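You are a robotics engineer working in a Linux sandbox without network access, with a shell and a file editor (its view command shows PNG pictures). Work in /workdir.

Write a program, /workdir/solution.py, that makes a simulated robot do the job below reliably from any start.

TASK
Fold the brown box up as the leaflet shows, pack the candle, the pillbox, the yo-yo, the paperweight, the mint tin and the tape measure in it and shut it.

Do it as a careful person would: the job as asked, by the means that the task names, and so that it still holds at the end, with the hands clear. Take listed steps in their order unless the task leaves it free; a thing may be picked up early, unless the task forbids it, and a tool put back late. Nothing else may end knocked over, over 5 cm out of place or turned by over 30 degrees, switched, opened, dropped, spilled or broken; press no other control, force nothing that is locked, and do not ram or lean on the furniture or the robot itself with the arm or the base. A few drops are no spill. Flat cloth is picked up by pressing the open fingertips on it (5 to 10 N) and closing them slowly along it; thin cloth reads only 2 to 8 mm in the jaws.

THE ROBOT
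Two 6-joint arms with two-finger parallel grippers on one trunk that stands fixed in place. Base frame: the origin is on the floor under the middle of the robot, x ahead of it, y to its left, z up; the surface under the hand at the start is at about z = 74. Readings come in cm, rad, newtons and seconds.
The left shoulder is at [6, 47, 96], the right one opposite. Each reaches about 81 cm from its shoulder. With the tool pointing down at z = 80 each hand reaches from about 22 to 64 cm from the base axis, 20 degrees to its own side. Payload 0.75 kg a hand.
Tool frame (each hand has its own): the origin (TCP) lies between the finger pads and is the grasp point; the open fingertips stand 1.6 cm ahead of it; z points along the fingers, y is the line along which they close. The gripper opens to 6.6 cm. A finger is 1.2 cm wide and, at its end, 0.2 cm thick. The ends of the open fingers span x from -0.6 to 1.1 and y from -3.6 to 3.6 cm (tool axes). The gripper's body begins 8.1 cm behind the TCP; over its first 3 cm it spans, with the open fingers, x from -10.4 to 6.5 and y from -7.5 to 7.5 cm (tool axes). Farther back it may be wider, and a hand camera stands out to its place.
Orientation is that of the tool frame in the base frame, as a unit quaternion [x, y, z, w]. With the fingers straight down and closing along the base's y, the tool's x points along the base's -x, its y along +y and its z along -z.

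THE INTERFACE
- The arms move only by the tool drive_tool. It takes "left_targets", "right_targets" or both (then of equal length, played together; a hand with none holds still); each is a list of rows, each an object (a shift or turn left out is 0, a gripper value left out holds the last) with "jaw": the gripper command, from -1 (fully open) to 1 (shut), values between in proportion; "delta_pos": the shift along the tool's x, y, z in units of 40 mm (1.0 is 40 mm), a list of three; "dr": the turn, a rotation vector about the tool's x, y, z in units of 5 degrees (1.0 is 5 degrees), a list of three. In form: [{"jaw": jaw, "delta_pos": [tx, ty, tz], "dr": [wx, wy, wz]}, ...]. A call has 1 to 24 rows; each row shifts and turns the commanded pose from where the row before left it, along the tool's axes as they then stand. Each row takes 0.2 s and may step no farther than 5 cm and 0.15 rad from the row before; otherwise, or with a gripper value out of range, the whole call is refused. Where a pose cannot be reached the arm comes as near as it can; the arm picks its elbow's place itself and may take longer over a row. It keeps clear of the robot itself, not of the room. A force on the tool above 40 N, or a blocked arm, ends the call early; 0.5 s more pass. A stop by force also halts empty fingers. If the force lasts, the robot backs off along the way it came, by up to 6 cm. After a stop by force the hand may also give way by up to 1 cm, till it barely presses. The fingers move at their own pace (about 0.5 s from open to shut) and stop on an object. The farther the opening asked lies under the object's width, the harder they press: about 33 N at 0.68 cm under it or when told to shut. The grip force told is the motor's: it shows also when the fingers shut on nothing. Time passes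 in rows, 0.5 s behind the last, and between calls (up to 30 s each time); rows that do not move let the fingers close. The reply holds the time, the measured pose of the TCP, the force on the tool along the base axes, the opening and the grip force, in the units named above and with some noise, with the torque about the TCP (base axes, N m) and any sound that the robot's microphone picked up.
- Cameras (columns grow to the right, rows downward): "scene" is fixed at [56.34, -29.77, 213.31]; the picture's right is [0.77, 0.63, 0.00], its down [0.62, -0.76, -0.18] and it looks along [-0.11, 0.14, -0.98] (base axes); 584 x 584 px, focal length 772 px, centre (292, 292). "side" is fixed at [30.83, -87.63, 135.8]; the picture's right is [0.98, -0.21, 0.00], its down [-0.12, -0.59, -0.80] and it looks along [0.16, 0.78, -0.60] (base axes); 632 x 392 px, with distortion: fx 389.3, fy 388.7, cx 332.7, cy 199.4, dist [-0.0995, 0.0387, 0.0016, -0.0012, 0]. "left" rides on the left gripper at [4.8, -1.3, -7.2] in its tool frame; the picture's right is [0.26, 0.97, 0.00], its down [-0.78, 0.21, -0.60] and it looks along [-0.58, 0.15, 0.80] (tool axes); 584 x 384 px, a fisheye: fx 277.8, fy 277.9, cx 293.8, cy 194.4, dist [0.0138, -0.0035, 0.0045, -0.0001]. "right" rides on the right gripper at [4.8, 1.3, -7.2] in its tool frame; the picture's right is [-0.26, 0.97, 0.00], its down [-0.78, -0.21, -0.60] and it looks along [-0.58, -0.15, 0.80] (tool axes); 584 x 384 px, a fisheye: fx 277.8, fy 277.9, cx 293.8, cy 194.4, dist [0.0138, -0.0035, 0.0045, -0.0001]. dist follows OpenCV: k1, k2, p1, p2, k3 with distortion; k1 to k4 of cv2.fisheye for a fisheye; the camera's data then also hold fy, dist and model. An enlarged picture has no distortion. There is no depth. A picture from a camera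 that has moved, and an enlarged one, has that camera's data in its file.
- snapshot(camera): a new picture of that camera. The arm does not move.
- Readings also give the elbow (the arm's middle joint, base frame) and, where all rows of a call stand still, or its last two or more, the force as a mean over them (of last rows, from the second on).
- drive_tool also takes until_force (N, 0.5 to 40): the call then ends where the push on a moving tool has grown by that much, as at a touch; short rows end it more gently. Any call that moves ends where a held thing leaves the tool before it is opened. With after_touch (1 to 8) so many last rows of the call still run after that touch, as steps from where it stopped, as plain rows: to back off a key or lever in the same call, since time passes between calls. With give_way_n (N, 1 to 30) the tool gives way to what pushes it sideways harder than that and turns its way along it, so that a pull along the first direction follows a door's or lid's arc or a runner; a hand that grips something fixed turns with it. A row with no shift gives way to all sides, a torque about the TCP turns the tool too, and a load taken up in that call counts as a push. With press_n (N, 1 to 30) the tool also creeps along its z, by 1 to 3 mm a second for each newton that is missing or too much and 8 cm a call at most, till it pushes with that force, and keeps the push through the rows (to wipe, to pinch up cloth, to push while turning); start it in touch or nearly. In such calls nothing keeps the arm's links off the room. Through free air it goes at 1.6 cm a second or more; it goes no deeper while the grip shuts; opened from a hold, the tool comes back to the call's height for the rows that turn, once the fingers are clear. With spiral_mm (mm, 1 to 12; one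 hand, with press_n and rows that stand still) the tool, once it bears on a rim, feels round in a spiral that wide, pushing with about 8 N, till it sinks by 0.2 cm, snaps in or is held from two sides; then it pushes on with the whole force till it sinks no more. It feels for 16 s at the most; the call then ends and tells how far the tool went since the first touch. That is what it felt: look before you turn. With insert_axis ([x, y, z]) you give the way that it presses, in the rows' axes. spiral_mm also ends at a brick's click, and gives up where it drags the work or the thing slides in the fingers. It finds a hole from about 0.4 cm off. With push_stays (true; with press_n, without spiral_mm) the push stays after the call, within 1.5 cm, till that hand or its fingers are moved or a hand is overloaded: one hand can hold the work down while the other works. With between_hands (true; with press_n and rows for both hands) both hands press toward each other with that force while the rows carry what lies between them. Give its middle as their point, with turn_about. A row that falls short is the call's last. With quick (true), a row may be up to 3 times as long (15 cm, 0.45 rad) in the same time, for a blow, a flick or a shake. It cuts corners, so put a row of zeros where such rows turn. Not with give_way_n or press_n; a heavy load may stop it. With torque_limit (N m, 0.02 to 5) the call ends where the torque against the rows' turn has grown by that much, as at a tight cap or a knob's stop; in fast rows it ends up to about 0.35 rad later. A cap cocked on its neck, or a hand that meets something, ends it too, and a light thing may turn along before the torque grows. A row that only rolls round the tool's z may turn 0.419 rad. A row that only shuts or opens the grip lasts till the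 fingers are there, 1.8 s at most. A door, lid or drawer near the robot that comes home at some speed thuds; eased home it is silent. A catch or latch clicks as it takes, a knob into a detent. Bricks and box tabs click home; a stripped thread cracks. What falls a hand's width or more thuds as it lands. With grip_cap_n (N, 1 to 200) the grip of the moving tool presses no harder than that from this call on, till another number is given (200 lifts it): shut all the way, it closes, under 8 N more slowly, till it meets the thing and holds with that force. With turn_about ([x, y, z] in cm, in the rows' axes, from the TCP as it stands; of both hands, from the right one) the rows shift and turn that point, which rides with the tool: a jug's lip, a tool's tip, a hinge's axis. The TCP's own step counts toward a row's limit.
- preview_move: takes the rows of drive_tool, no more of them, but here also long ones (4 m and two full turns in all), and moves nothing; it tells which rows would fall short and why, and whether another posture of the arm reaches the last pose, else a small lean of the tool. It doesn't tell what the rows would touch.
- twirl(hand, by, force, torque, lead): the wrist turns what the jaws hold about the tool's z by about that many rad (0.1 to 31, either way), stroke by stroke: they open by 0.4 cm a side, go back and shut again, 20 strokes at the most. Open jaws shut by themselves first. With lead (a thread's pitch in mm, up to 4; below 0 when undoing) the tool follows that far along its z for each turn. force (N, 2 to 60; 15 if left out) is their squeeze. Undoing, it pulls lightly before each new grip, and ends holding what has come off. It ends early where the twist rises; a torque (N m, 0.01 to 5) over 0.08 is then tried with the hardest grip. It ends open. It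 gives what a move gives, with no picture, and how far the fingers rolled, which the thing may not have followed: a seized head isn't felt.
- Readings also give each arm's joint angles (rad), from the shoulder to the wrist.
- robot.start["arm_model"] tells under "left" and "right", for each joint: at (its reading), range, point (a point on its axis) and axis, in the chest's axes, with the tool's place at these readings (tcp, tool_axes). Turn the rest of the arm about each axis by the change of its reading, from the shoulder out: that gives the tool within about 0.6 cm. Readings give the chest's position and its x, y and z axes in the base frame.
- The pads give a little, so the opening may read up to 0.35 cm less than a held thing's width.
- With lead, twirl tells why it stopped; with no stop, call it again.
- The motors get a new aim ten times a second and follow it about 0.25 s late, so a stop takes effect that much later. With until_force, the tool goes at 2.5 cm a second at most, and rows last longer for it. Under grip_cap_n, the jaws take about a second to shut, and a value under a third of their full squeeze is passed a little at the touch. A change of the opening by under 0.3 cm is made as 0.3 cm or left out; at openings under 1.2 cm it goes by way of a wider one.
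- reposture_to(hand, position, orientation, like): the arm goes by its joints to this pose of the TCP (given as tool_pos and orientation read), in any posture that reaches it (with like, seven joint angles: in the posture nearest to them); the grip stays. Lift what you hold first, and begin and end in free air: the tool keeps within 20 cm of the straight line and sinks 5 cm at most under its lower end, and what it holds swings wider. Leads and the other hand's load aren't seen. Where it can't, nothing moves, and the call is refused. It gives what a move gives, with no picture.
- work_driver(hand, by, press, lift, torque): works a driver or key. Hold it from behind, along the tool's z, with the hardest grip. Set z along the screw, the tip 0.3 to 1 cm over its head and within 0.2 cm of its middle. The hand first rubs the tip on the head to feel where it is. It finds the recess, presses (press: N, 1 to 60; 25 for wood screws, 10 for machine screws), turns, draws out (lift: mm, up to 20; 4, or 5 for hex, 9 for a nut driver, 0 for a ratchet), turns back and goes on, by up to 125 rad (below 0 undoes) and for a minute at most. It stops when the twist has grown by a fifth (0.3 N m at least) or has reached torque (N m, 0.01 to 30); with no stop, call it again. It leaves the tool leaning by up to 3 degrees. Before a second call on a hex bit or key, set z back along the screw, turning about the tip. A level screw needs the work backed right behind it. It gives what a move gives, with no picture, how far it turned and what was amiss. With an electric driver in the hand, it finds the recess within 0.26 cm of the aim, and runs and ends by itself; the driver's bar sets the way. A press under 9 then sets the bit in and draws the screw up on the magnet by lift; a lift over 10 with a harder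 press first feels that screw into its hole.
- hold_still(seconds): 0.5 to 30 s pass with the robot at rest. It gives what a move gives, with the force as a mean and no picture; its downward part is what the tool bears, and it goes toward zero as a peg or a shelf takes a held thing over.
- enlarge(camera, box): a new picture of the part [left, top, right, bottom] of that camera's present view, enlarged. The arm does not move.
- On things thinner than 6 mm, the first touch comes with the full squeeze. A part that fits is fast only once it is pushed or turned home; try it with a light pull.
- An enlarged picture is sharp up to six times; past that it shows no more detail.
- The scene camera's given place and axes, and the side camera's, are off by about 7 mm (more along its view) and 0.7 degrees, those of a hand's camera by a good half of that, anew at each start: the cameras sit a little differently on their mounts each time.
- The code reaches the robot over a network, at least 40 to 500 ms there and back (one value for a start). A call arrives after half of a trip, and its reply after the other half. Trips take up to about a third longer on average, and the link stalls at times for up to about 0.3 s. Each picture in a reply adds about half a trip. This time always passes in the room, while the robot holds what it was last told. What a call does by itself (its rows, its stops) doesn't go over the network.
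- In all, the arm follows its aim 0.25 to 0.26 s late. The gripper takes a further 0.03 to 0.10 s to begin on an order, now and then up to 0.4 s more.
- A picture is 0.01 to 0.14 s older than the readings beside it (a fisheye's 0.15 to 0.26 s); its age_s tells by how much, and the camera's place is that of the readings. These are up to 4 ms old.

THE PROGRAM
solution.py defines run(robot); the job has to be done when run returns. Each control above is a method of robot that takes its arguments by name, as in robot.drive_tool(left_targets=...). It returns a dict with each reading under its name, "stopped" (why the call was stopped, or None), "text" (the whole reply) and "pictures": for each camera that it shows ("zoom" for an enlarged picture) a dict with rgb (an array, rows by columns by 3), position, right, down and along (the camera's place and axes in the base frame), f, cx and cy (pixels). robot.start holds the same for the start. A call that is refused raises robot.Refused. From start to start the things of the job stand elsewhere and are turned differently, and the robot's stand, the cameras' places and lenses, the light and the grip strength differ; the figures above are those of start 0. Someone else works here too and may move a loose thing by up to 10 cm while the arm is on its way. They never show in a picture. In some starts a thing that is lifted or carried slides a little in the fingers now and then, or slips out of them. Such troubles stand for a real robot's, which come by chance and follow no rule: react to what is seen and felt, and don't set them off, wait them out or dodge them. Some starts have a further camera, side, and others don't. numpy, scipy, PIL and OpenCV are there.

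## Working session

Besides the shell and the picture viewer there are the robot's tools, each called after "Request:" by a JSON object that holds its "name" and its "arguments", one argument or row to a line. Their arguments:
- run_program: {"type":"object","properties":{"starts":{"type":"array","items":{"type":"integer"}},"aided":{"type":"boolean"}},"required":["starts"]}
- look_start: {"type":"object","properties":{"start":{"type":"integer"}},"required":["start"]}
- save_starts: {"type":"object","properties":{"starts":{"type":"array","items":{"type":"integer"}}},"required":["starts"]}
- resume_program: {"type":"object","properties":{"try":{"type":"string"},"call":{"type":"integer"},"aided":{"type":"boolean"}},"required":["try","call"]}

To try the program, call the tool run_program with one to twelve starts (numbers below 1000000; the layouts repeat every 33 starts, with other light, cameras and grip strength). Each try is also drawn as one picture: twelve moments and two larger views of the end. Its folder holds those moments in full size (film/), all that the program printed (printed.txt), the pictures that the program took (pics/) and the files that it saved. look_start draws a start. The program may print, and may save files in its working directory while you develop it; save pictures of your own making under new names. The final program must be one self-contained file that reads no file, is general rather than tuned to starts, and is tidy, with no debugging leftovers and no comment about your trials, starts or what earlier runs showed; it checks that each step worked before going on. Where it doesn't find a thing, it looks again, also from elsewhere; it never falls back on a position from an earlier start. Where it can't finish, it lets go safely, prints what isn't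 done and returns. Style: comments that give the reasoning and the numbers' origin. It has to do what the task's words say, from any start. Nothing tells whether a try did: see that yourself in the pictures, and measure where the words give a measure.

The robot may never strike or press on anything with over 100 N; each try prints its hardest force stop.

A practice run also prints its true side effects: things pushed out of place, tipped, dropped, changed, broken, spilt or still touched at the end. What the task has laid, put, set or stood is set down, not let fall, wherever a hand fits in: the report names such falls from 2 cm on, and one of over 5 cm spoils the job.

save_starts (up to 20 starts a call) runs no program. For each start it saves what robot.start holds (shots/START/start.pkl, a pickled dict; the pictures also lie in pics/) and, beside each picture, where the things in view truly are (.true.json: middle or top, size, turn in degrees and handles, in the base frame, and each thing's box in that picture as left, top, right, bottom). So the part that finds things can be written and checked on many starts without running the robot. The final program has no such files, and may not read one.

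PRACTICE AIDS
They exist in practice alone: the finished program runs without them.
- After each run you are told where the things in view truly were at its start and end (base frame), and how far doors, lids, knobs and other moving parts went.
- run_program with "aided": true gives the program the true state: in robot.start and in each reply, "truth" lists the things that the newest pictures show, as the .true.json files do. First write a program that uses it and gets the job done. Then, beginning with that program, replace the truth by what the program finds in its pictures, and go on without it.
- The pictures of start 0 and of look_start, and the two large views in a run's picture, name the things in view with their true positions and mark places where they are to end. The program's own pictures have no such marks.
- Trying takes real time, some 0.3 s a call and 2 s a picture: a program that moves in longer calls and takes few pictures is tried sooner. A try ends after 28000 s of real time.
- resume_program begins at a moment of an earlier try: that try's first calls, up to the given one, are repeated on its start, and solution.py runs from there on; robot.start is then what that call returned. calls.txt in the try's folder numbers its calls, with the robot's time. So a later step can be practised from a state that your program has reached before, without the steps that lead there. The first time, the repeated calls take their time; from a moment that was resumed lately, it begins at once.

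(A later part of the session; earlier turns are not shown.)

```bash
cd /workdir; cat s/c_box.py s/d_cam.py
```

```text
# ----------------------------------------------------------------------------------------------- box model
# Box frame: origin under the middle of the floor, Y toward the front wall, X toward the "far" side (the box
# is worked with its front to the robot's left). Outlines are measured on the flat blank.

CARD = 0.3                          # thickness; every hinge lies in the middle of it
HALF_WIDTH, HALF_DEPTH = 10.15, 8.65
WALL, ROLL_TOP, INNER_WALL, BACK_WALL, LID = 4.51, 0.67, 4.29, 4.57, 16.28     # hinge to hinge or edge
RIM = 4.8                           # height of the rolled front wall
ENDS = {"far": 1, "near": -1}


class Panel(NamedTuple):
    parent: Optional[str]
    hinge: np.ndarray       # middle of the crease, on the flat blank
    out: np.ndarray         # direction from the crease to the free edge, on the flat blank
    outline: list           # counter-clockwise


def mirrored(points):
    return [(-x, y) for x, y in points[::-1]]


def blank_panels():
    def panel(parent, x, y, out, outline):
        return Panel(parent, vec(x, y, CARD / 2), out, outline)

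    def across(parent, y, out, half):
        return panel(parent, 0, y, out, half + mirrored(half))

    panels = {
        "floor": across(None, 0, Y, [(10.15, -8.65), (10.15, 8.65)]),
        "front wall": across("floor", 8.65, Y, [(10.2, 8.65), (10.33, 9.25), (10.33, 13.16)]),
        "wall top": across("front wall", 13.16, Y, [(9.92, 13.16), (9.92, 13.83)]),
        "inner wall": across("wall top", 13.83, Y, [(9.92, 13.83), (9.62, 18.12), (7.37, 18.12), (7.18, 18.43),
                                                    (4.08, 18.43), (3.88, 18.12)]),
        "back wall": across("floor", -8.65, -Y, [(10.19, -13.22), (10.19, -8.65)]),
        "lid": across("back wall", -13.22, -Y, [(9.66, -29.5), (9.66, -13.22)]),
        "tuck": across("lid", -29.5, -Y, [(8.08, -33.24), (9.28, -29.5)]),
    }
    for end, s in ENDS.items():
        flip = list if s > 0 else mirrored
        side = f"{end} side"
        panels[side] = panel("floor", 10.15 * s, 0, s * X, flip([(10.15, -8.3), (14.7, -8.3), (14.7, 8.3),
                                                                 (10.15, 8.3)]))
        panels[f"{end} front ear"] = panel(side, 12.5 * s, 8.3, Y, flip([
            (10.52, 8.3), (14.51, 8.3), (14.51, 12.2), (13.52, 14.17), (10.52, 14.17)]))
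        panels[f"{end} back ear"] = panel(side, 12.5 * s, -8.3, -Y, flip([
            (10.52, -8.3), (10.52, -13.63), (13.52, -13.63), (14.51, -11.62), (14.51, -8.3)]))
        panels[f"{end} wing"] = panel("lid", 9.66 * s, -22.5, s * X, flip([
            (9.66, -13.8), (9.66, -28.95), (13.45, -27.45), (13.45, -17.93), (12.47, -16.05), (11.52, -14.78),
            (10.61, -14.08)]))
    return panels


PANELS = blank_panels()
NAMES = list(PANELS)
HINGES = NAMES[1:]
CELL, CORNER = 0.04, vec(-16, -35)      # grain and origin of the blank's raster


def blank_raster():
    """Which panel each point of the flat blank belongs to; -1 beside it."""
    raster = np.full((1400, 800), -1, np.int16)
    for k, panel in enumerate(PANELS.values()):
        corners = ((np.array(panel.outline) - CORNER) / CELL - 0.5) * 16
        cv2.fillPoly(raster, [np.round(corners).astype(np.int32)], k, shift=4)
    return raster


RASTER = blank_raster()


def panel_under(xy):
    cells = np.clip((xy - CORNER) / CELL, 0, [799, 1399]).astype(int)
    return RASTER[cells[..., 1], cells[..., 0]]


def edge_samples(spacing=0.45):
    """Points along all cut edges and creases: panel, place, outward normal and whether it is a crease."""
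    samples = []
    for k, panel in enumerate(PANELS.values()):
        corners = np.array(panel.outline, float)
        for a, b in zip(corners, np.roll(corners, -1, 0)):
            length = np.linalg.norm(b - a)
            count, normal = int((length - 0.3) / spacing), vec(b[1] - a[1], a[0] - b[0]) / length
            for share in (np.arange(count) + 0.5) / max(count, 1):
                place = a + (b - a) * (0.15 + share * (length - 0.3)) / length
                beyond = panel_under(place + 0.08 * normal)
                if beyond < 0 or NAMES[beyond] == panel.parent:
                    samples.append((k, (*place, CARD / 2), (*normal, 0), beyond >= 0))
    return [np.array(column) for column in zip(*samples)]


EDGE_PANEL, EDGE_PLACE, EDGE_NORMAL, EDGE_IS_CREASE = edge_samples()


class Box:
    """Where the box stands and how far each crease is folded."""

    def __init__(self, origin, yaw, angles=None):
        self.origin, self.yaw = vec(*origin), float(yaw)
        self.angles = dict(angles or dict.fromkeys(HINGES, 0.0))

    def moved(self, origin, yaw):
        return Box(origin, yaw, self.angles)

    def put(self, pose):
        return self.moved(pose.p, np.degrees(np.arctan2(pose.R[1, 0], pose.R[0, 0])))

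    def folded(self, angles):
        return Box(self.origin, self.yaw, {**self.angles, **angles})

    @property
    def R(self):
        return turn(UP, self.yaw)

    def point(self, local):
        return self.origin + local @ self.R.T

    def local(self, point):
        return (point - self.origin) @ self.R

    def world(self, pose):
        return Pose(self.point(pose.p), self.R @ pose.R, pose.opening)

    def frames(self):
        """For each panel the rotation and shift that take the flat blank's points to the base frame."""
        frames = {"floor": (self.R, self.origin)}
        for name in HINGES:
            panel = PANELS[name]
            R, t = frames[panel.parent]
            fold = turn(np.cross(panel.out, UP), self.angles[name])
            frames[name] = (R @ fold, t + R @ (panel.hinge - fold @ panel.hinge))
        return [np.array(column) for column in zip(*(frames[name] for name in NAMES))]

    def edges(self):
        R, t = self.frames()
        return np.einsum("nij,nj->ni", R[EDGE_PANEL], EDGE_PLACE) + t[EDGE_PANEL]

    def lines(self):
        """Every edge sample on the inner and then on the outer face, and the edge's direction there."""
        R, t = (k[EDGE_PANEL] for k in self.frames())
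        middle, out, face = np.einsum("nij,nj->ni", R, EDGE_PLACE) + t, np.einsum("nij,nj->ni", R, EDGE_NORMAL), R[..., 2]
        # The inner faces of a folded crease meet short of the hinge.
        short = EDGE_IS_CREASE * np.tan(np.radians(np.clip(self.edge_angles(), 0, 120) / 2))
        inner = middle + (face - out * short[:, None]) * CARD / 2
        return np.r_[inner, middle - face * CARD / 2], np.tile(np.cross(out, face), (2, 1))

    def edge_angles(self):
        return vec(0, *(self.angles[name] for name in HINGES))[EDGE_PANEL]

    def cast(self, eye, rays):
        """How far each ray goes till it meets card, and the panel that it meets (-1: none)."""
        depth, met = np.full(rays.shape[:-1], np.inf), np.full(rays.shape[:-1], -1)
        for k, (R, t) in enumerate(zip(*self.frames())):
            start, along = (eye - t) @ R, rays @ R
            for face in (0.0, CARD / 2, CARD):
                reach = (face - start[2]) / (along[..., 2] + 1e-12)
                hit = (reach > 0) & (reach < depth) & (panel_under(start[:2] + reach[..., None] * along[..., :2]) == k)
                depth[hit], met[hit] = reach[hit], k
        return depth, met

    def front_profile(self):
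        """Joints of the front wall's strip as (y, z) from its hinge, and the direction of each piece."""
        slopes = np.cumsum([self.angles[name] for name in ("front wall", "wall top", "inner wall")])
        pieces = np.c_[cos(slopes), sin(slopes)] * vec(WALL, ROLL_TOP, INNER_WALL)[:, None]
        return np.cumsum(pieces, 0), slopes


# ------------------------------------------------------------------------------------------------- cameras

class Camera:
    """A picture with the lens and the pose of the camera that took it."""

    def __init__(self, picture, bodies):
        self.image, self.bodies = np.asarray(picture["rgb"], np.float32), bodies
        smooth = blur(self.image, 0.8)
        self.features = np.dstack([warmth(smooth), lightness(smooth)])
        self.p = vec(*picture["position"])
        u, _, v = np.linalg.svd(np.c_[picture["right"], picture["down"], picture["along"]])
        self.R = u @ v
        self.focal = vec(picture["f"], picture.get("fy", picture["f"]))
        self.centre = vec(picture["cx"], picture["cy"]) - 0.5       # pixel centres lie at whole numbers
        self.fisheye = picture.get("model") == "fisheye"
        self.dist = vec(*picture.get("dist", [0] * 5))
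        self.size = vec(*self.image.shape[1::-1])

    def placed(self, p, R):
        other = copy.copy(self)
        other.p, other.R = p, R
        return other

    def misses(self, points):
        """Which points lie outside the picture or behind the robot."""
        return ~self.shows(self.project(points)) | hidden_by(self.bodies, self.p, points)

    def widening(self, angle):
        return 1 + np.polyval(self.dist[3::-1], angle ** 2) * angle ** 2

    def project(self, points):
        v = (points - self.p) @ self.R
        if self.fisheye:
            off_axis = np.hypot(v[..., :1], v[..., 1:2]) + 1e-9
            angle = np.arctan2(off_axis, v[..., 2:])
            return v[..., :2] / off_axis * angle * self.widening(angle) * self.focal + self.centre
        return v[..., :2] / np.maximum(v[..., 2:], 1e-3) * self.focal + self.centre

    def rays(self, pixels):
        v = (pixels - self.centre) / self.focal
        if not self.fisheye:
            return unit(np.concatenate([v, np.ones_like(v[..., :1])], -1)) @ self.R.T
        angle = radius = np.linalg.norm(v, axis=-1, keepdims=True) + 1e-9
        for _ in range(4):
            angle = radius / self.widening(angle)
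        return np.concatenate([v / radius * np.sin(angle), np.cos(angle)], -1) @ self.R.T

    def shows(self, pixels, border=3):
        return ((pixels > border) & (pixels < self.size - 1 - border)).all(-1)

    def frame_round(self, points, spare=12):
        """The square part of the picture that holds these points."""
        pixels = self.project(points)
        low, high = pixels.min(0) - spare, pixels.max(0) + spare
        half = min(max((high - low).max(), self.size[0] / 6), self.size.min()) / 2
        middle = np.clip((low + high) / 2, half, self.size - half)
        return np.r_[middle - half, middle + half]


def sample(image, pixels, outside=0.0):
    """Bilinear samples at an array of pixel places of two or more dimensions."""
    return cv2.remap(image, pixels[..., 0].astype(np.float32), pixels[..., 1].astype(np.float32),
                     cv2.INTER_LINEAR, borderMode=cv2.BORDER_CONSTANT, borderValue=(outside,) * 3)


def blur(image, sigma):
    return cv2.GaussianBlur(image, (0, 0), sigma)


def disc(radius):
    return cv2.getStructuringElement(cv2.MORPH_ELLIPSE, (2 * radius + 1,) * 2)


def morph(mask, operation, radius):
    return cv2.morphologyEx(mask.astype(np.uint8), operation, disc(radius)) > 0


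def warmth(image):
    """Red against blue, free of brightness: about 0.6 on card, 0 on the table and the robot, below on blue."""
    return np.log((image[..., 0] + 8) / (image[..., 2] + 8))


def lightness(image):
    return np.log(image.mean(-1) + 8)


class Grid:
    """A level raster in the base frame; its rows run along y and its columns along x."""

    def __init__(self, low, high, cell):
        self.low, self.cell = vec(*low), cell
        self.xy = np.stack(np.meshgrid(*(np.arange(a, b, cell) for a, b in zip(low, high))), -1)

    def points(self, z):
        return np.concatenate([self.xy, np.full_like(self.xy[..., :1], z)], -1)

    def cells(self, points):
        return (points[..., :2] - self.low) / self.cell

    def look_up(self, values, points):
        cells = np.clip(np.round(self.cells(points)), 0, vec(*self.xy.shape[1::-1]) - 1).astype(int)
        return values[cells[..., 1], cells[..., 0]]

    def view(self, camera, z):
        """The picture as seen from straight above, true for whatever lies at height z."""
        points = self.points(z)
        pixels = camera.project(points)
        pixels_per_cell = self.cell * camera.focal[0] / np.linalg.norm(points.mean((0, 1)) - camera.p)
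        return sample(blur(camera.image, max(0.4 * pixels_per_cell, 0.5)), pixels)

    def distance_to(self, mask):
        """Signed distance in cm, negative inside the mask."""
        def outside(k):
            return cv2.distanceTransform((~k).astype(np.uint8), cv2.DIST_L2, 5)

        return np.clip((outside(mask) - outside(~mask)) * self.cell, -50, 50)
```

```bash
cd /workdir; cat s/e_fit.py
```

```text
# ------------------------------------------------------------------------------- fitting the box to pictures

class Lines:
    """The lines of the box that a camera should see, and how strongly its picture shows them."""

    def __init__(self, camera, box, panels=None):
        points, along = box.lines()
        wanted = np.tile(~EDGE_IS_CREASE | (box.edge_angles() > 25), 2)
        if panels is not None:
            wanted &= np.tile(np.isin(EDGE_PANEL, panels), 2)
        index = np.flatnonzero(wanted & ~camera.misses(points))
        sight = points[index] - camera.p
        index = index[box.cast(camera.p, unit(sight))[0] > np.linalg.norm(sight, axis=1) - 0.1]
        pixels = camera.project(points[index])
        tangent = unit(camera.project(points[index] + 0.02 * along[index]) - pixels + 1e-9)
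        normal = tangent[:, ::-1] * (1, -1)
        # Card on one side only makes an outline, known by its colour; any other line is a change of shade.
        card = box.cast(camera.p, camera.rays(pixels[:, None] + normal[:, None] * vec(-2.5, -0.4, 0.4, 2.5)[:, None]))[1] >= 0
        polarity = card[:, 1].astype(int) - card[:, 2]
        keep = np.where(polarity == 0, card[:, 0] & card[:, 3], card[:, 0] != card[:, 3])
        self.camera, self.index, self.polarity = camera, index[keep], polarity[keep]
        self.pixels, self.tangent, self.normal = pixels[keep], tangent[keep], normal[keep]
        self.panel = EDGE_PANEL[self.index % len(EDGE_PANEL)]

    def strength(self, radius):
        """Offsets across the lines, and at each of them the step in the picture; 1 is a clear edge."""
        offsets = np.arange(-radius - 1.5, radius + 1.6, 0.5)
        if not len(self.index):
            return offsets[3:-3], np.zeros((0, len(offsets) - 6))
        across = self.pixels[:, None] + self.normal[:, None] * offsets[:, None]
        profile = np.mean([sample(self.camera.features, across + k * self.tangent[:, None], np.nan)
                           for k in (-1.5, 0, 1.5)], 0)
        step = np.nan_to_num(profile[:, :-6] - profile[:, 6:])
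        polarity = self.polarity[:, None]
        return offsets[3:-3], np.where(polarity, polarity * step[..., 0] / 0.3, abs(step[..., 1]) / 0.25)

    def nearest(self, radius):
        """For each line the offset of the nearest clear edge, and whether there is one."""
        offsets, strength = self.strength(radius)
        best = (np.minimum(strength, 0.8) * np.exp(-0.5 * (offsets / radius) ** 2) + 0.1 * strength).argmax(1)
        peak = strength[np.arange(len(best)), best]
        weights = np.clip(strength - peak[:, None] / 2, 0, None) * (abs(offsets - offsets[best][:, None]) <= 2)
        return (weights * offsets).sum(1) / (weights.sum(1) + 1e-9), peak > 0.35

    def support(self, radius=1.5):
        """How well each line is borne out, from 0 to 1."""
        return np.clip(self.strength(radius)[1].max(1), 0, 1)


class Fit(NamedTuple):
    box: Box
    camera: Camera
    count: int              # outline samples in view
    share: float            # of them, those that the picture bears out
    certainty: np.ndarray   # inverse covariance of the camera's shift and turn


def fit_edges(camera, box, radii, box_play=(0, 0), camera_play=(0, 0), hinges=()):
    """Adjust box, camera and hinges till the model's lines lie on the picture's edges.

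    Edges are sought within each of `radii` pixels in turn. A play is how far place (cm) and turn (degrees)
    may be off; 0 holds them fixed."""
    play = np.r_[[camera_play[0]] * 3, [np.radians(camera_play[1])] * 3, [box_play[0]] * 2, box_play[1],
                 [8.0] * len(hinges)]
    free = np.flatnonzero(play)

    def state(x):
        folded = box.folded({name: box.angles[name] + k for name, k in zip(hinges, x[9:])})
        return (camera.placed(camera.p + x[:3], spin(x[3:6]) @ camera.R),
                folded.moved(box.origin + vec(*x[6:8], 0), box.yaw + x[8]))

    def across(x, lines):
        seen_by, shape = state(x)
        return (seen_by.project(shape.lines()[0][lines.index]) * lines.normal).sum(1)

    x, certainty = np.zeros(len(play)), np.eye(len(free))
    for radius in radii:
        lines = Lines(*state(x))
        offset, found = lines.nearest(radius)
        trust = found * np.where(lines.polarity, 1.0, 0.5 if radius < 5 else 0.0)
        here = across(x, lines)
        slope = np.array([across(x + 0.001 * k, lines) - here for k in np.diag(play)[free]]).T / 0.001
        step, spread = np.zeros(len(free)), max(0.5, radius / 5)
        for _ in range(4):
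            # Neighbouring samples err alike, so about six of them count as one.
            weight = trust / (spread ** 2 + (slope @ step - offset) ** 2) / 6
            certainty = slope.T @ (slope * weight[:, None]) + np.eye(len(free))
            step = np.linalg.solve(certainty, slope.T @ (weight * offset) - x[free] / play[free])
        x[free] += step * play[free]
    lines = Lines(*state(x))
    borne = lines.support(1.0)[lines.polarity != 0] > 0.45
    return Fit(*state(x)[::-1], len(borne), borne.sum() / max(len(borne), 1),
               (certainty / np.outer(play[free], play[free]))[:6, :6])


def carried_by(hinge):
    """The panels that turn with this hinge."""
    family = [hinge]
    for name in HINGES:
        if PANELS[name].parent in family:
            family.append(name)
    return [NAMES.index(name) for name in family]


def likeliest(camera, shapes, hinge):
    """Of several shapes that differ in what a hinge carries, the one whose lines the picture shows best."""
    def score(shape):
        lines = Lines(camera, shape, carried_by(hinge))
        return ((lines.support(2) - 0.4) * np.where(lines.polarity, 1.0, 0.6)).sum()

    return max(shapes, key=score)


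def shapes_of(box, hinge):
    """The shapes to choose from when a hinge may stand anywhere."""
    if hinge == "front wall":
        # The strip bends at its top crease first, and at the inner one when that is square.
        return [box.folded({hinge: wall, "wall top": min(bend, 88), "inner wall": max(bend - 88, 0)})
                for wall in range(0, 97, 6) for bend in range(0, 181, 12) if bend < 130 or wall > 40]
    if hinge == "back wall":
        return [box.folded({hinge: wall, "lid": lid}) for wall in range(0, 94, 3)
                for lid in range(0, 94, 6) if lid < wall + 10]
    return [box.folded({hinge: angle}) for angle in range(0, 112, 3)]


def read_box(camera, box, hinges):
    """The box's place and folds in a scene picture, starting from what they were."""
    box = find_box(camera, box, np.arange(-12, 13, 3))[0]
    box = fit_edges(camera, box, (14, 9, 6, 4), box_play=(1.5, 3)).box
    for hinge in hinges:
        box = likeliest(camera, shapes_of(box, hinge), hinge)
    return fit_edges(camera, box, (4, 3, 2, 2), box_play=(0.5, 1), hinges=[k for k in HINGES if box.angles[k] > 4])


# --------------------------------------------------------------------------------------------- calibration

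class Sighting(NamedTuple):
    """A hand camera's pose as the readings give it, and as found from the blank's outline."""
    hand: str
    q: np.ndarray
    given: Pose
    found: Pose
    weight: np.ndarray


def true_camera(hand, q, given, zero, mount):
    read, true = forward(hand, q), forward(hand, q + zero)
    return Pose(true.p + true.R @ (read.R.T @ (given.p - read.p) + mount[:3]),
                true.R @ spin(mount[3:]) @ read.R.T @ given.R)


def sighting_of(hand, q, given, fit):
    # The gears' backlash adds about 0.06 cm and 0.004 rad to what the picture leaves open.
    covariance = np.linalg.inv(fit.certainty) + np.diag([0.06 ** 2] * 3 + [0.004 ** 2] * 3)
    return Sighting(hand, q, given, Pose(fit.camera.p, fit.camera.R), np.linalg.cholesky(np.linalg.inv(covariance)).T)


def calibrate(arms, sightings, pivot):
    """Find the joints' zero errors and the cameras' mounts that explain the sightings.

    The blank's place is known from the scene camera only, so all that was found from it may be off by a shift
    and a turn on the table; the function that puts this right is returned."""
    # How far each may be off: arm joints, wrist joints, the mount's place and turn; then that shift and turn.
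    play = np.r_[np.tile(np.repeat([0.015, 0.04, 0.6, 0.01], 3), 2), 2, 2, 2]
    first = {arm.hand: 12 * k for k, arm in enumerate(arms)}

    def put_right(pose, x):
        return pose.turned(turn(UP, x[26]), pivot).shifted(vec(*x[24:26], 0))

    def errors(scaled):
        x, gaps = scaled * play, [scaled]
        for seen in sightings:
            model = true_camera(seen.hand, seen.q, seen.given, *x[first[seen.hand]:][:12].reshape(2, 6))
            found = put_right(seen.found, x)
            gaps.append(seen.weight @ np.r_[model.p - found.p, rotation_vector(model.R @ found.R.T)])
        return np.concatenate(gaps)

    guess = np.r_[np.ravel([(arm.zero, arm.mount) for arm in arms]), 0, 0, 0]
    best = least_squares(errors, guess / play, loss="soft_l1", f_scale=2, ftol=1e-3).x * play
    for arm in arms:
        arm.zero, arm.mount = best[first[arm.hand]:][:12].reshape(2, 6)
        arm.goal = arm.pose()
    return lambda pose: put_right(pose, best)
```

```bash
cd /workdir; cat s/f_room.py s/i_job.py
```

```text
# ------------------------------------------------------------------------------------------ the table's map

CARD_WARMTH = 0.46      # how much warmer card is than the grey table, under any light
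BOARD_TOP, THING_TOP, BASKET_TOP = 0.9, 3.6, 10.0       # heights over the table


def neutral_of(view, seen):
    """Warmth and lightness of the table, the commonest bright and colourless surface in a view."""
    warm, light = warmth(view)[seen], lightness(view)[seen]
    plain = (abs(warm) < 0.25) & (light > np.percentile(light, 35))
    counts, edges = np.histogram(warm[plain], 25, (-0.25, 0.25))
    common = plain & (abs(warm - edges[counts.argmax()] - 0.01) < 0.03)
    return np.median(warm[common]), np.median(light[common])


def find_box(camera, box, turns):
    """Slide the box's silhouette over the card-coloured parts of the table, turned by each of `turns`."""
    grid = Grid((0, -90), (90, 45), 0.5)
    view, seen = grid.view(camera, TABLE), ~camera.misses(grid.points(TABLE))
    neutral, table_light = neutral_of(view, seen)
    card = np.clip((warmth(view) - neutral) / CARD_WARMTH * 2 - 1, -1, 1)
    card[~seen | ((card < 0) & (lightness(view) < table_light - 0.7))] = 0      # the robot hides what lies there
    patch = Grid(box.origin[:2] - 40, box.origin[:2] + 40.1, grid.cell)
    shape = box.cast(camera.p, unit(patch.points(TABLE) - camera.p))[1] >= 0
    rim = morph(shape, cv2.MORPH_DILATE, 4) & ~shape
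    # The rim weighs as much as the shape, so a stretch of wooden floor scores nothing.
    template = (shape / shape.sum() - rim / rim.sum()).astype(np.float32)
    best = (-np.inf,)
    for angle in turns:
        turned = cv2.warpAffine(template, cv2.getRotationMatrix2D((80, 80), -float(angle), 1), (161, 161))
        score = cv2.filter2D(card.astype(np.float32), -1, turned, borderType=cv2.BORDER_CONSTANT)
        cell = np.unravel_index(score.argmax(), score.shape)
        best = max(best, (score[cell], *grid.xy[cell], angle))
    score, x, y, angle = best
    return box.moved((x, y, TABLE), (box.yaw + angle + 180) % 360 - 180), score


def parts_of(mask):
    """The connected parts of a mask, largest first."""
    count, labels, stats, _ = cv2.connectedComponentsWithStats(mask.astype(np.uint8))
    return [labels == k for k in sorted(range(1, count), key=lambda k: -stats[k, cv2.CC_STAT_AREA])]


def filled(shape, corners):
    return cv2.fillPoly(np.zeros(shape, np.uint8), [np.round(corners).astype(np.int32)], 1) > 0


def points_of(mask):
    return cv2.findNonZero(mask.astype(np.uint8))


class Room:
    """Where the table ends and how high the things on it stand."""
    LEVELS = vec(0, 1.6, 4.2, 7, 10.6, 15, 20)

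    def __init__(self, cameras, blank):
        """The pictures differ in where the arms stand; the brightest of them shows each spot."""
        grid = self.grid = Grid((5, -85), (90, 65), 0.4)
        views = np.array([grid.view(camera, TABLE) for camera in cameras])
        behind = np.array([camera.misses(grid.points(TABLE)) for camera in cameras])
        brightest = (np.array([blur(lightness(view), 2) for view in views]) - 9 * behind).argmax(0)
        view, seen = np.take_along_axis(views, brightest[None, ..., None], 0)[0], ~behind.all(0)
        neutral, table_light = neutral_of(view, seen)
        warm, light = blur(warmth(view), 1) - neutral, lightness(view) - table_light
        on_blank = morph(panel_under(blank.local(grid.points(TABLE))[..., :2]) >= 0, cv2.MORPH_DILATE, 5)

        blue = parts_of(morph(seen & (warm < -0.25), cv2.MORPH_CLOSE, 1))
        if not blue:
            raise Unfinished("the board is not in view")
        board = filled(seen.shape, cv2.boxPoints(cv2.minAreaRect(points_of(blue[0]))))
        self.off_board = grid.distance_to(board)
        open_ground = morph(seen, cv2.MORPH_ERODE, 2) & ~on_blank & (self.off_board > 1.5)

        # The table's near edge is the line that best parts its grey from the wooden floor and the robot's stand.
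        near = open_ground & (abs(grid.xy[..., 1]) < 45) & (grid.xy[..., 0] < 55)
        votes, lines = np.where((abs(warm) < 0.12) & (light > -0.45), 1, -1)[near], []
        for heading in range(-70, 71, 2):
            inward = vec(cos(heading), sin(heading))
            below, marks = np.histogram(grid.xy[near] @ inward, np.arange(0, 40, grid.cell), weights=votes)
            lines.append((np.cumsum(below).min() + votes[grid.xy[near] @ inward < 0].sum(),
                          marks[np.cumsum(below).argmin() + 1], *inward))
        self.edge = vec(*min(lines)[1:])

        # Leaflet and baskets are cream-coloured, a little warmer than the table even where that is shaded.
        standing = open_ground & (abs(warm) > 0.055) & (self.support(grid.xy) > 2)
        self.height = np.select([self.off_board < -1.8, board], [THING_TOP, BOARD_TOP], 0.0)
        brown = morph(warm > 0.2, cv2.MORPH_OPEN, 2)
        for part in parts_of(morph(morph(standing, cv2.MORPH_OPEN, 1), cv2.MORPH_CLOSE, 2)):
            if part.sum() * grid.cell ** 2 > 25:
                part = filled(part.shape, cv2.convexHull(points_of(part)))
                if len(parts_of(part & brown)) > 4:
                    # The leaflet, known by its many drawings, leans back: it rises by 1.3 cm a cm at most.
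                    self.height[part] = (1 + 1.3 * grid.cell * np.cumsum(part, axis=1))[part]
                else:
                    self.height[morph(part, cv2.MORPH_DILATE, 3)] = BASKET_TOP
        self.clear = np.array([grid.distance_to(self.height > max(level - 0.6, 0)) for level in self.LEVELS])

    def support(self, points):
        """How far inside the table's edge the points lie."""
        return points[..., :2] @ self.edge[1:] - self.edge[0]

    def clearance(self, points):
        """Level distance from each point to the nearest thing that stands as high."""
        level = np.clip(np.searchsorted(self.LEVELS, points[..., 2] - TABLE, "right") - 1, 0, None)
        cells = np.clip(np.round(self.grid.cells(points)), 0, vec(*self.height.shape[::-1]) - 1).astype(int)
        return self.clear[level, cells[..., 1], cells[..., 0]]

    def ease(self, hand, p, R):
        return np.minimum(ease(hand, p, R), self.clearance(outline_of(p, R)).min(-1) - 0.8)


class Need(NamedTuple):
    """What a step asks of one arm: any one of the ways, each a few key poses in the box frame."""
    hand: str
    ways: dict


class Places:
    """Many places for the box, judged all at once."""

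    def __init__(self, room, origins, yaws):
        self.room, self.origins, self.yaws = room, origins, yaws
        self.R = turn(UP, yaws)

    def points(self, local):
        return self.origins[:, None] + local @ np.swapaxes(self.R, 1, 2)

    def only(self, chosen):
        return Places(self.room, self.origins[chosen], self.yaws[chosen])

    def footing(self, box):
        """Room round the box; its floor and side walls have to lie on the table."""
        clear = self.room.clearance(self.points(box.local(box.edges()[::4]))).min(1) - 0.6
        reach = HALF_WIDTH + (4.2 if box.angles["near side"] < 50 else 0)
        feet = [(-reach, 0, 0)] + [(-9, y, 0) for y in (-8, 8)] + [(-7, -26, 0)]
        return np.minimum(clear, self.room.support(self.points(np.array(feet))).min(1))

    def ease(self, hand, poses):
        p = self.points(np.array([pose.p for pose in poses]))
        return self.room.ease(hand, p, self.R[:, None] @ np.array([pose.R for pose in poses])).min(1)

    def suit(self, needs):
        worst = np.full(len(self.yaws), 9.0)
        for need in needs:
            worst = np.minimum(worst, np.max([self.ease(need.hand, poses) for poses in need.ways.values()], 0))
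        return worst


def place_of(room, box):
    return Places(room, box.origin[None], vec(box.yaw))


def best_way(room, box, need):
    """The first way that has room enough, or else the roomiest."""
    here = place_of(room, box)
    return max(need.ways, key=lambda way: min(here.ease(need.hand, need.ways[way])[0], 0.5))


def better_place(room, box, needs, later, mover):
    """Where to move the box for `needs`, with an eye on `later`; None if it is as well off where it is."""
    here = place_of(room, box)
    now = here.suit(needs)[0]
    if now >= 0:
        return None
    x, y, yaw = (k.ravel() for k in np.meshgrid(np.arange(26, 50.0), np.arange(-38, -4.0), np.arange(-60, 36, 4.0)))
    places = Places(room, np.c_[x, y, np.full_like(x, TABLE)], yaw)
    least = min(here.footing(box)[0], 0.3) - 0.3
    for share in (1, 0.75, 0.5, 0.25):      # the way there has to be as free as the place itself
        on_the_way = Places(room, box.origin + (places.origins - box.origin) * share,
                            box.yaw + (places.yaws - box.yaw) * share)
        places = places.only(on_the_way.footing(box) >= least)
        if not len(places.yaws):
            return None
    suit = np.minimum(places.suit(needs + [mover]), places.footing(box) + 1)
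    trip = np.linalg.norm(places.origins - box.origin, axis=1) + abs(places.yaws - box.yaw) / 4
    best = np.argmax(np.minimum(suit, 1.5) + 0.3 * np.clip(places.suit(later), -4, 1) - 0.02 * trip)
    return box.moved(places.origins[best], places.yaws[best]) if suit[best] > now + 0.3 else None


# ------------------------------------------------------------------------------------------------- the job

# Calibration views in the blank's frame: fingertips (x, y, z), turn about the vertical, lean toward -y and +x.
VIEWS = {"right": [(-5, 0, 17, 0, 0, 0), (-3, -5, 11, -69, 0, 0), (3, 5, 10, -34, 23, 11), (1, -3, 10, 69, 17, -17),
                   (5, 7, 11, 126, -6, 23), (-5, 7, 9, 57, -17, 11), (-5, -10, 9, 11, 11, -23), (7, -5, 9, 137, 23, 0)],
         "left": [(-3, 21, 17, 0, 0, -11), (-1, 17, 11, -57, 11, -17), (1, 11, 11, -34, 23, -29),
                  (-3, 19, 10, -126, 17, -6), (-1, 9, 11, -92, 6, -34), (-7, 15, 10, 34, -6, -23),
                  (3, 19, 10, 69, 23, -17), (5, 17, 10, -137, 29, -17)]}


def view_poses(hand):
    return [hand_at(vec(x, y, z), -UP, Y, WIDE).turned(spin(np.radians([b, -a, 0])) @ turn(UP, heading), vec(x, y, z))
            for x, y, z, heading, a, b in VIEWS[hand]]


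def parking_places(hand):
    """Poses close to the shoulder, with the hand hanging high over the table."""
    outward = [turn(UP, SIDE[hand] * heading) for heading in range(-60, 61, 15)]
    return [hand_at(shoulder(hand) + R @ vec(out, 0, -2), -UP, R @ Y, WIDE) for R in outward for out in (24, 32)]


class Job:
    def __init__(self, robot):
        self.rig = Rig(robot)
        self.right, self.left = self.rig.arms
        self.arms = {arm.hand: arm for arm in self.rig.arms}
        self.whole = Camera(robot.start["pictures"]["scene"], self.rig.bodies())    # kept at its true pose
        self.given_R = self.whole.R
        self.box = Box((42, -15, TABLE), 0)
        self.room, self.overviews, self.sightings = None, [], []
        self.steps = [Fold("far side", 78, 66, 155), Fold("near side", 78, 66, 155),
                      Ear("near", "front"), Ear("near", "back"), Ear("far", "back"), Ear("far", "front"),
                      Fold("wall top", 16, 12, 58), RaiseFront(), RollFront(),
                      Fold("far wing", 85, 78, 172), Fold("near wing", 85, 78, 172), Fold("tuck", 63, 55, 128),
                      BackEars(), RaiseBack(), Shut()]

    def note(self, text):
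        pass

    # ---- seeing

    def scene(self, points=None):
        """A scene picture at the camera's true pose: all of it, or enlarged round the points."""
        camera = self.rig.picture("scene", None if points is None else self.whole.frame_round(points))
        return camera.placed(self.whole.p, self.whole.R @ self.given_R.T @ camera.R)

    def hand_view(self, arm):
        camera = self.rig.picture(arm.hand)
        given = Pose(camera.p, camera.R)
        return camera.placed(*true_camera(arm.hand, arm.joints(), given, arm.zero, arm.mount)[:2]), given

    def surround(self, spare):
        edges = self.box.edges()[::8]
        return np.concatenate([edges + spare * k for k in (X, -X, Y, -Y)])

    def clear_view(self, points):
        """Take the hands up and out of the scene camera's view of these points."""
        for arm in self.rig.arms:
            if not hidden_by(arm.body(), self.whole.p, points).any() and arm.pose().tips[2] > TABLE + 8:
                continue

            def cost(pose):
                q = arm.solve(pose)
                room = (self.room.ease if self.room else ease)(arm.hand, pose.p, pose.R)
                return (30 * hidden_by(body_of(arm.hand, q), self.whole.p, points).mean() + 5 * (room < 0)
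                        + abs(q - arm.joints())[:3].sum() / 3)

            arm.unload()
            arm.cap = 200
            arm.travel(min(parking_places(arm.hand), key=cost), self.headroom())

    def headroom(self):
        return max(self.box.edges()[:, 2].max() - TABLE + 4, 9)

    def look(self, hinges=()):
        """Find the box and the angles of its creases anew; `hinges` may have changed a lot."""
        for attempt in range(4):
            self.clear_view(self.surround(1 + 5 * attempt))
            if attempt:
                self.box = find_box(self.scene(), self.box, np.arange(-45, 46, 3))[0]
            fit = read_box(self.scene(self.surround(4)), self.box, hinges)
            if fit.share > 0.6 and fit.camera.shows(fit.camera.project(fit.box.edges())).mean() > 0.9:
                self.box = fit.box
                return
        raise Unfinished("the box is not to be seen")

    def glance(self, arm):
        """Check with the hand's camera that the box still stands where it was seen."""
        camera, _ = self.hand_view(arm)
        fit = fit_edges(camera, self.box, (10, 6, 4, 3), camera_play=(0.25, 0.5))
        if fit.count >= 25 and (fit.share < 0.45 or np.linalg.norm(fit.camera.p - camera.p) > 0.9):
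            raise Snag("the box has moved")

    def survey(self):
        """Find the blank, and from its outline the true pose of the scene camera."""
        for attempt in range(4):
            self.overviews.append(self.scene() if attempt else self.whole)
            self.box, score = find_box(self.overviews[-1], self.box, np.arange(-180, 180, 3))
            self.clear_view(self.surround(3) if score > 1 else Grid((25, -55), (60, 25), 5).points(TABLE).reshape(-1, 3))
            self.overviews.append(self.scene())
            self.box = find_box(self.overviews[-1], self.box, np.arange(-180, 180, 3))[0]
            camera = self.scene(self.surround(4))
            fit = fit_edges(camera, self.box, (16, 10, 6, 4, 3, 2, 2), box_play=(2, 3), camera_play=(1.0, 0.7))
            if fit.share > 0.7:
                self.box = fit.box
                self.whole = self.whole.placed(fit.camera.p, fit.camera.R @ camera.R.T @ self.whole.R)
                self.blank = self.box
                self.map_room()
                return
        raise Unfinished("the blank is not to be seen")

    def map_room(self):
        self.room = Room([camera.placed(self.whole.p, self.whole.R) for camera in self.overviews], self.blank)

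    def calibrate(self, arm):
        """Look at the blank from many sides to learn where the hand truly is."""
        views = view_poses(arm.hand)
        for k in range(2 * len(views)):
            seen = sum(sighting.hand == arm.hand for sighting in self.sightings)
            if k >= len(views) and seen >= 6:
                break
            pose = eased(arm.hand, self.world(views[k % len(views)].shifted(3 * UP * (k // len(views)))), spare=1)
            if self.room.ease(arm.hand, pose.p, pose.R) < 0:
                continue
            arm.travel(pose)
            arm.settle(0.1, 1)
            camera, given = self.hand_view(arm)
            fit = fit_edges(camera, self.box, (40, 30, 20, 14, 9, 6, 4, 3, 3), camera_play=(1, 4))
            if fit.count >= 40 and fit.share > 0.75:
                self.sightings.append(sighting_of(arm.hand, arm.joints(), given, fit))
                self.put_right(calibrate(self.rig.arms, self.sightings, self.box.origin))
        if sum(sighting.hand == arm.hand for sighting in self.sightings) < 4:
            raise Unfinished(f"the {arm.hand} hand's camera does not find the blank")

    def put_right(self, change):
        self.sightings = [seen._replace(found=change(seen.found)) for seen in self.sightings]
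        self.whole = self.whole.placed(*change(Pose(self.whole.p, self.whole.R))[:2])
        self.box, self.blank = (box.put(change(Pose(box.origin, box.R))) for box in (self.box, self.blank))

    # ---- working

    def world(self, pose):
        return self.box.world(pose)

    def way(self, need):
        return best_way(self.room, self.box, need)

    def hover(self, arm, pose, rise=7.0, glance=True):
        """Bring a hand over a pose of the box frame."""
        arm.unload()
        arm.cap = 200
        arm.travel(eased(arm.hand, self.world(pose).shifted(rise * UP), spare=-0.25), self.headroom())
        if glance:
            self.glance(arm)

    def attempt(self, work, hinges=()):
        try:
            work()
        except Snag as snag:
            print(f"Stopped ({snag}); looking again.")
            for arm in self.rig.arms:
                arm.back_off()
        self.look(hinges)

    def make_room(self, needs, later):
        for _ in range(3):
            carry = Carry(self.box)
            place = better_place(self.room, self.box, needs, later, carry.need)
            if place is None:
                return
            self.attempt(lambda: carry.run(self, place))

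    def work_through(self, step, later):
        for _ in range(step.tries):
            if step.done(self):
                return
            self.make_room(step.needs(self.box), [need for other in later for need in other.needs(self.box)])
            self.attempt(lambda: step.run(self), step.hinges)
        if not (step.done(self) or step.will_do(self)):
            raise Unfinished(f"{step.name} does not take")

    def prepare(self):
        self.survey()
        self.calibrate(self.right)
        self.look()
        first = [need for step in self.steps[:2] for need in step.needs(self.box)]
        self.make_room(first + [self.steps[8].need._replace(ways={0: [k.shifted(6 * Y) for k in self.steps[8].need.ways[0]]})], first)
        self.calibrate(self.left)
        self.map_room()
        self.look()

    def run(self):
        try:
            self.prepare()
            while self.steps:
                self.work_through(self.steps[0], self.steps[1:3])
                self.steps.pop(0)
        except (Unfinished, Snag, self.rig.robot.Refused) as trouble:
            print(f"Giving up: {trouble}. Not done: {', '.join(step.name for step in self.steps)}.")
            for arm in self.rig.arms:
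                arm.back_off()


def run(robot):
    Job(robot).run()
```

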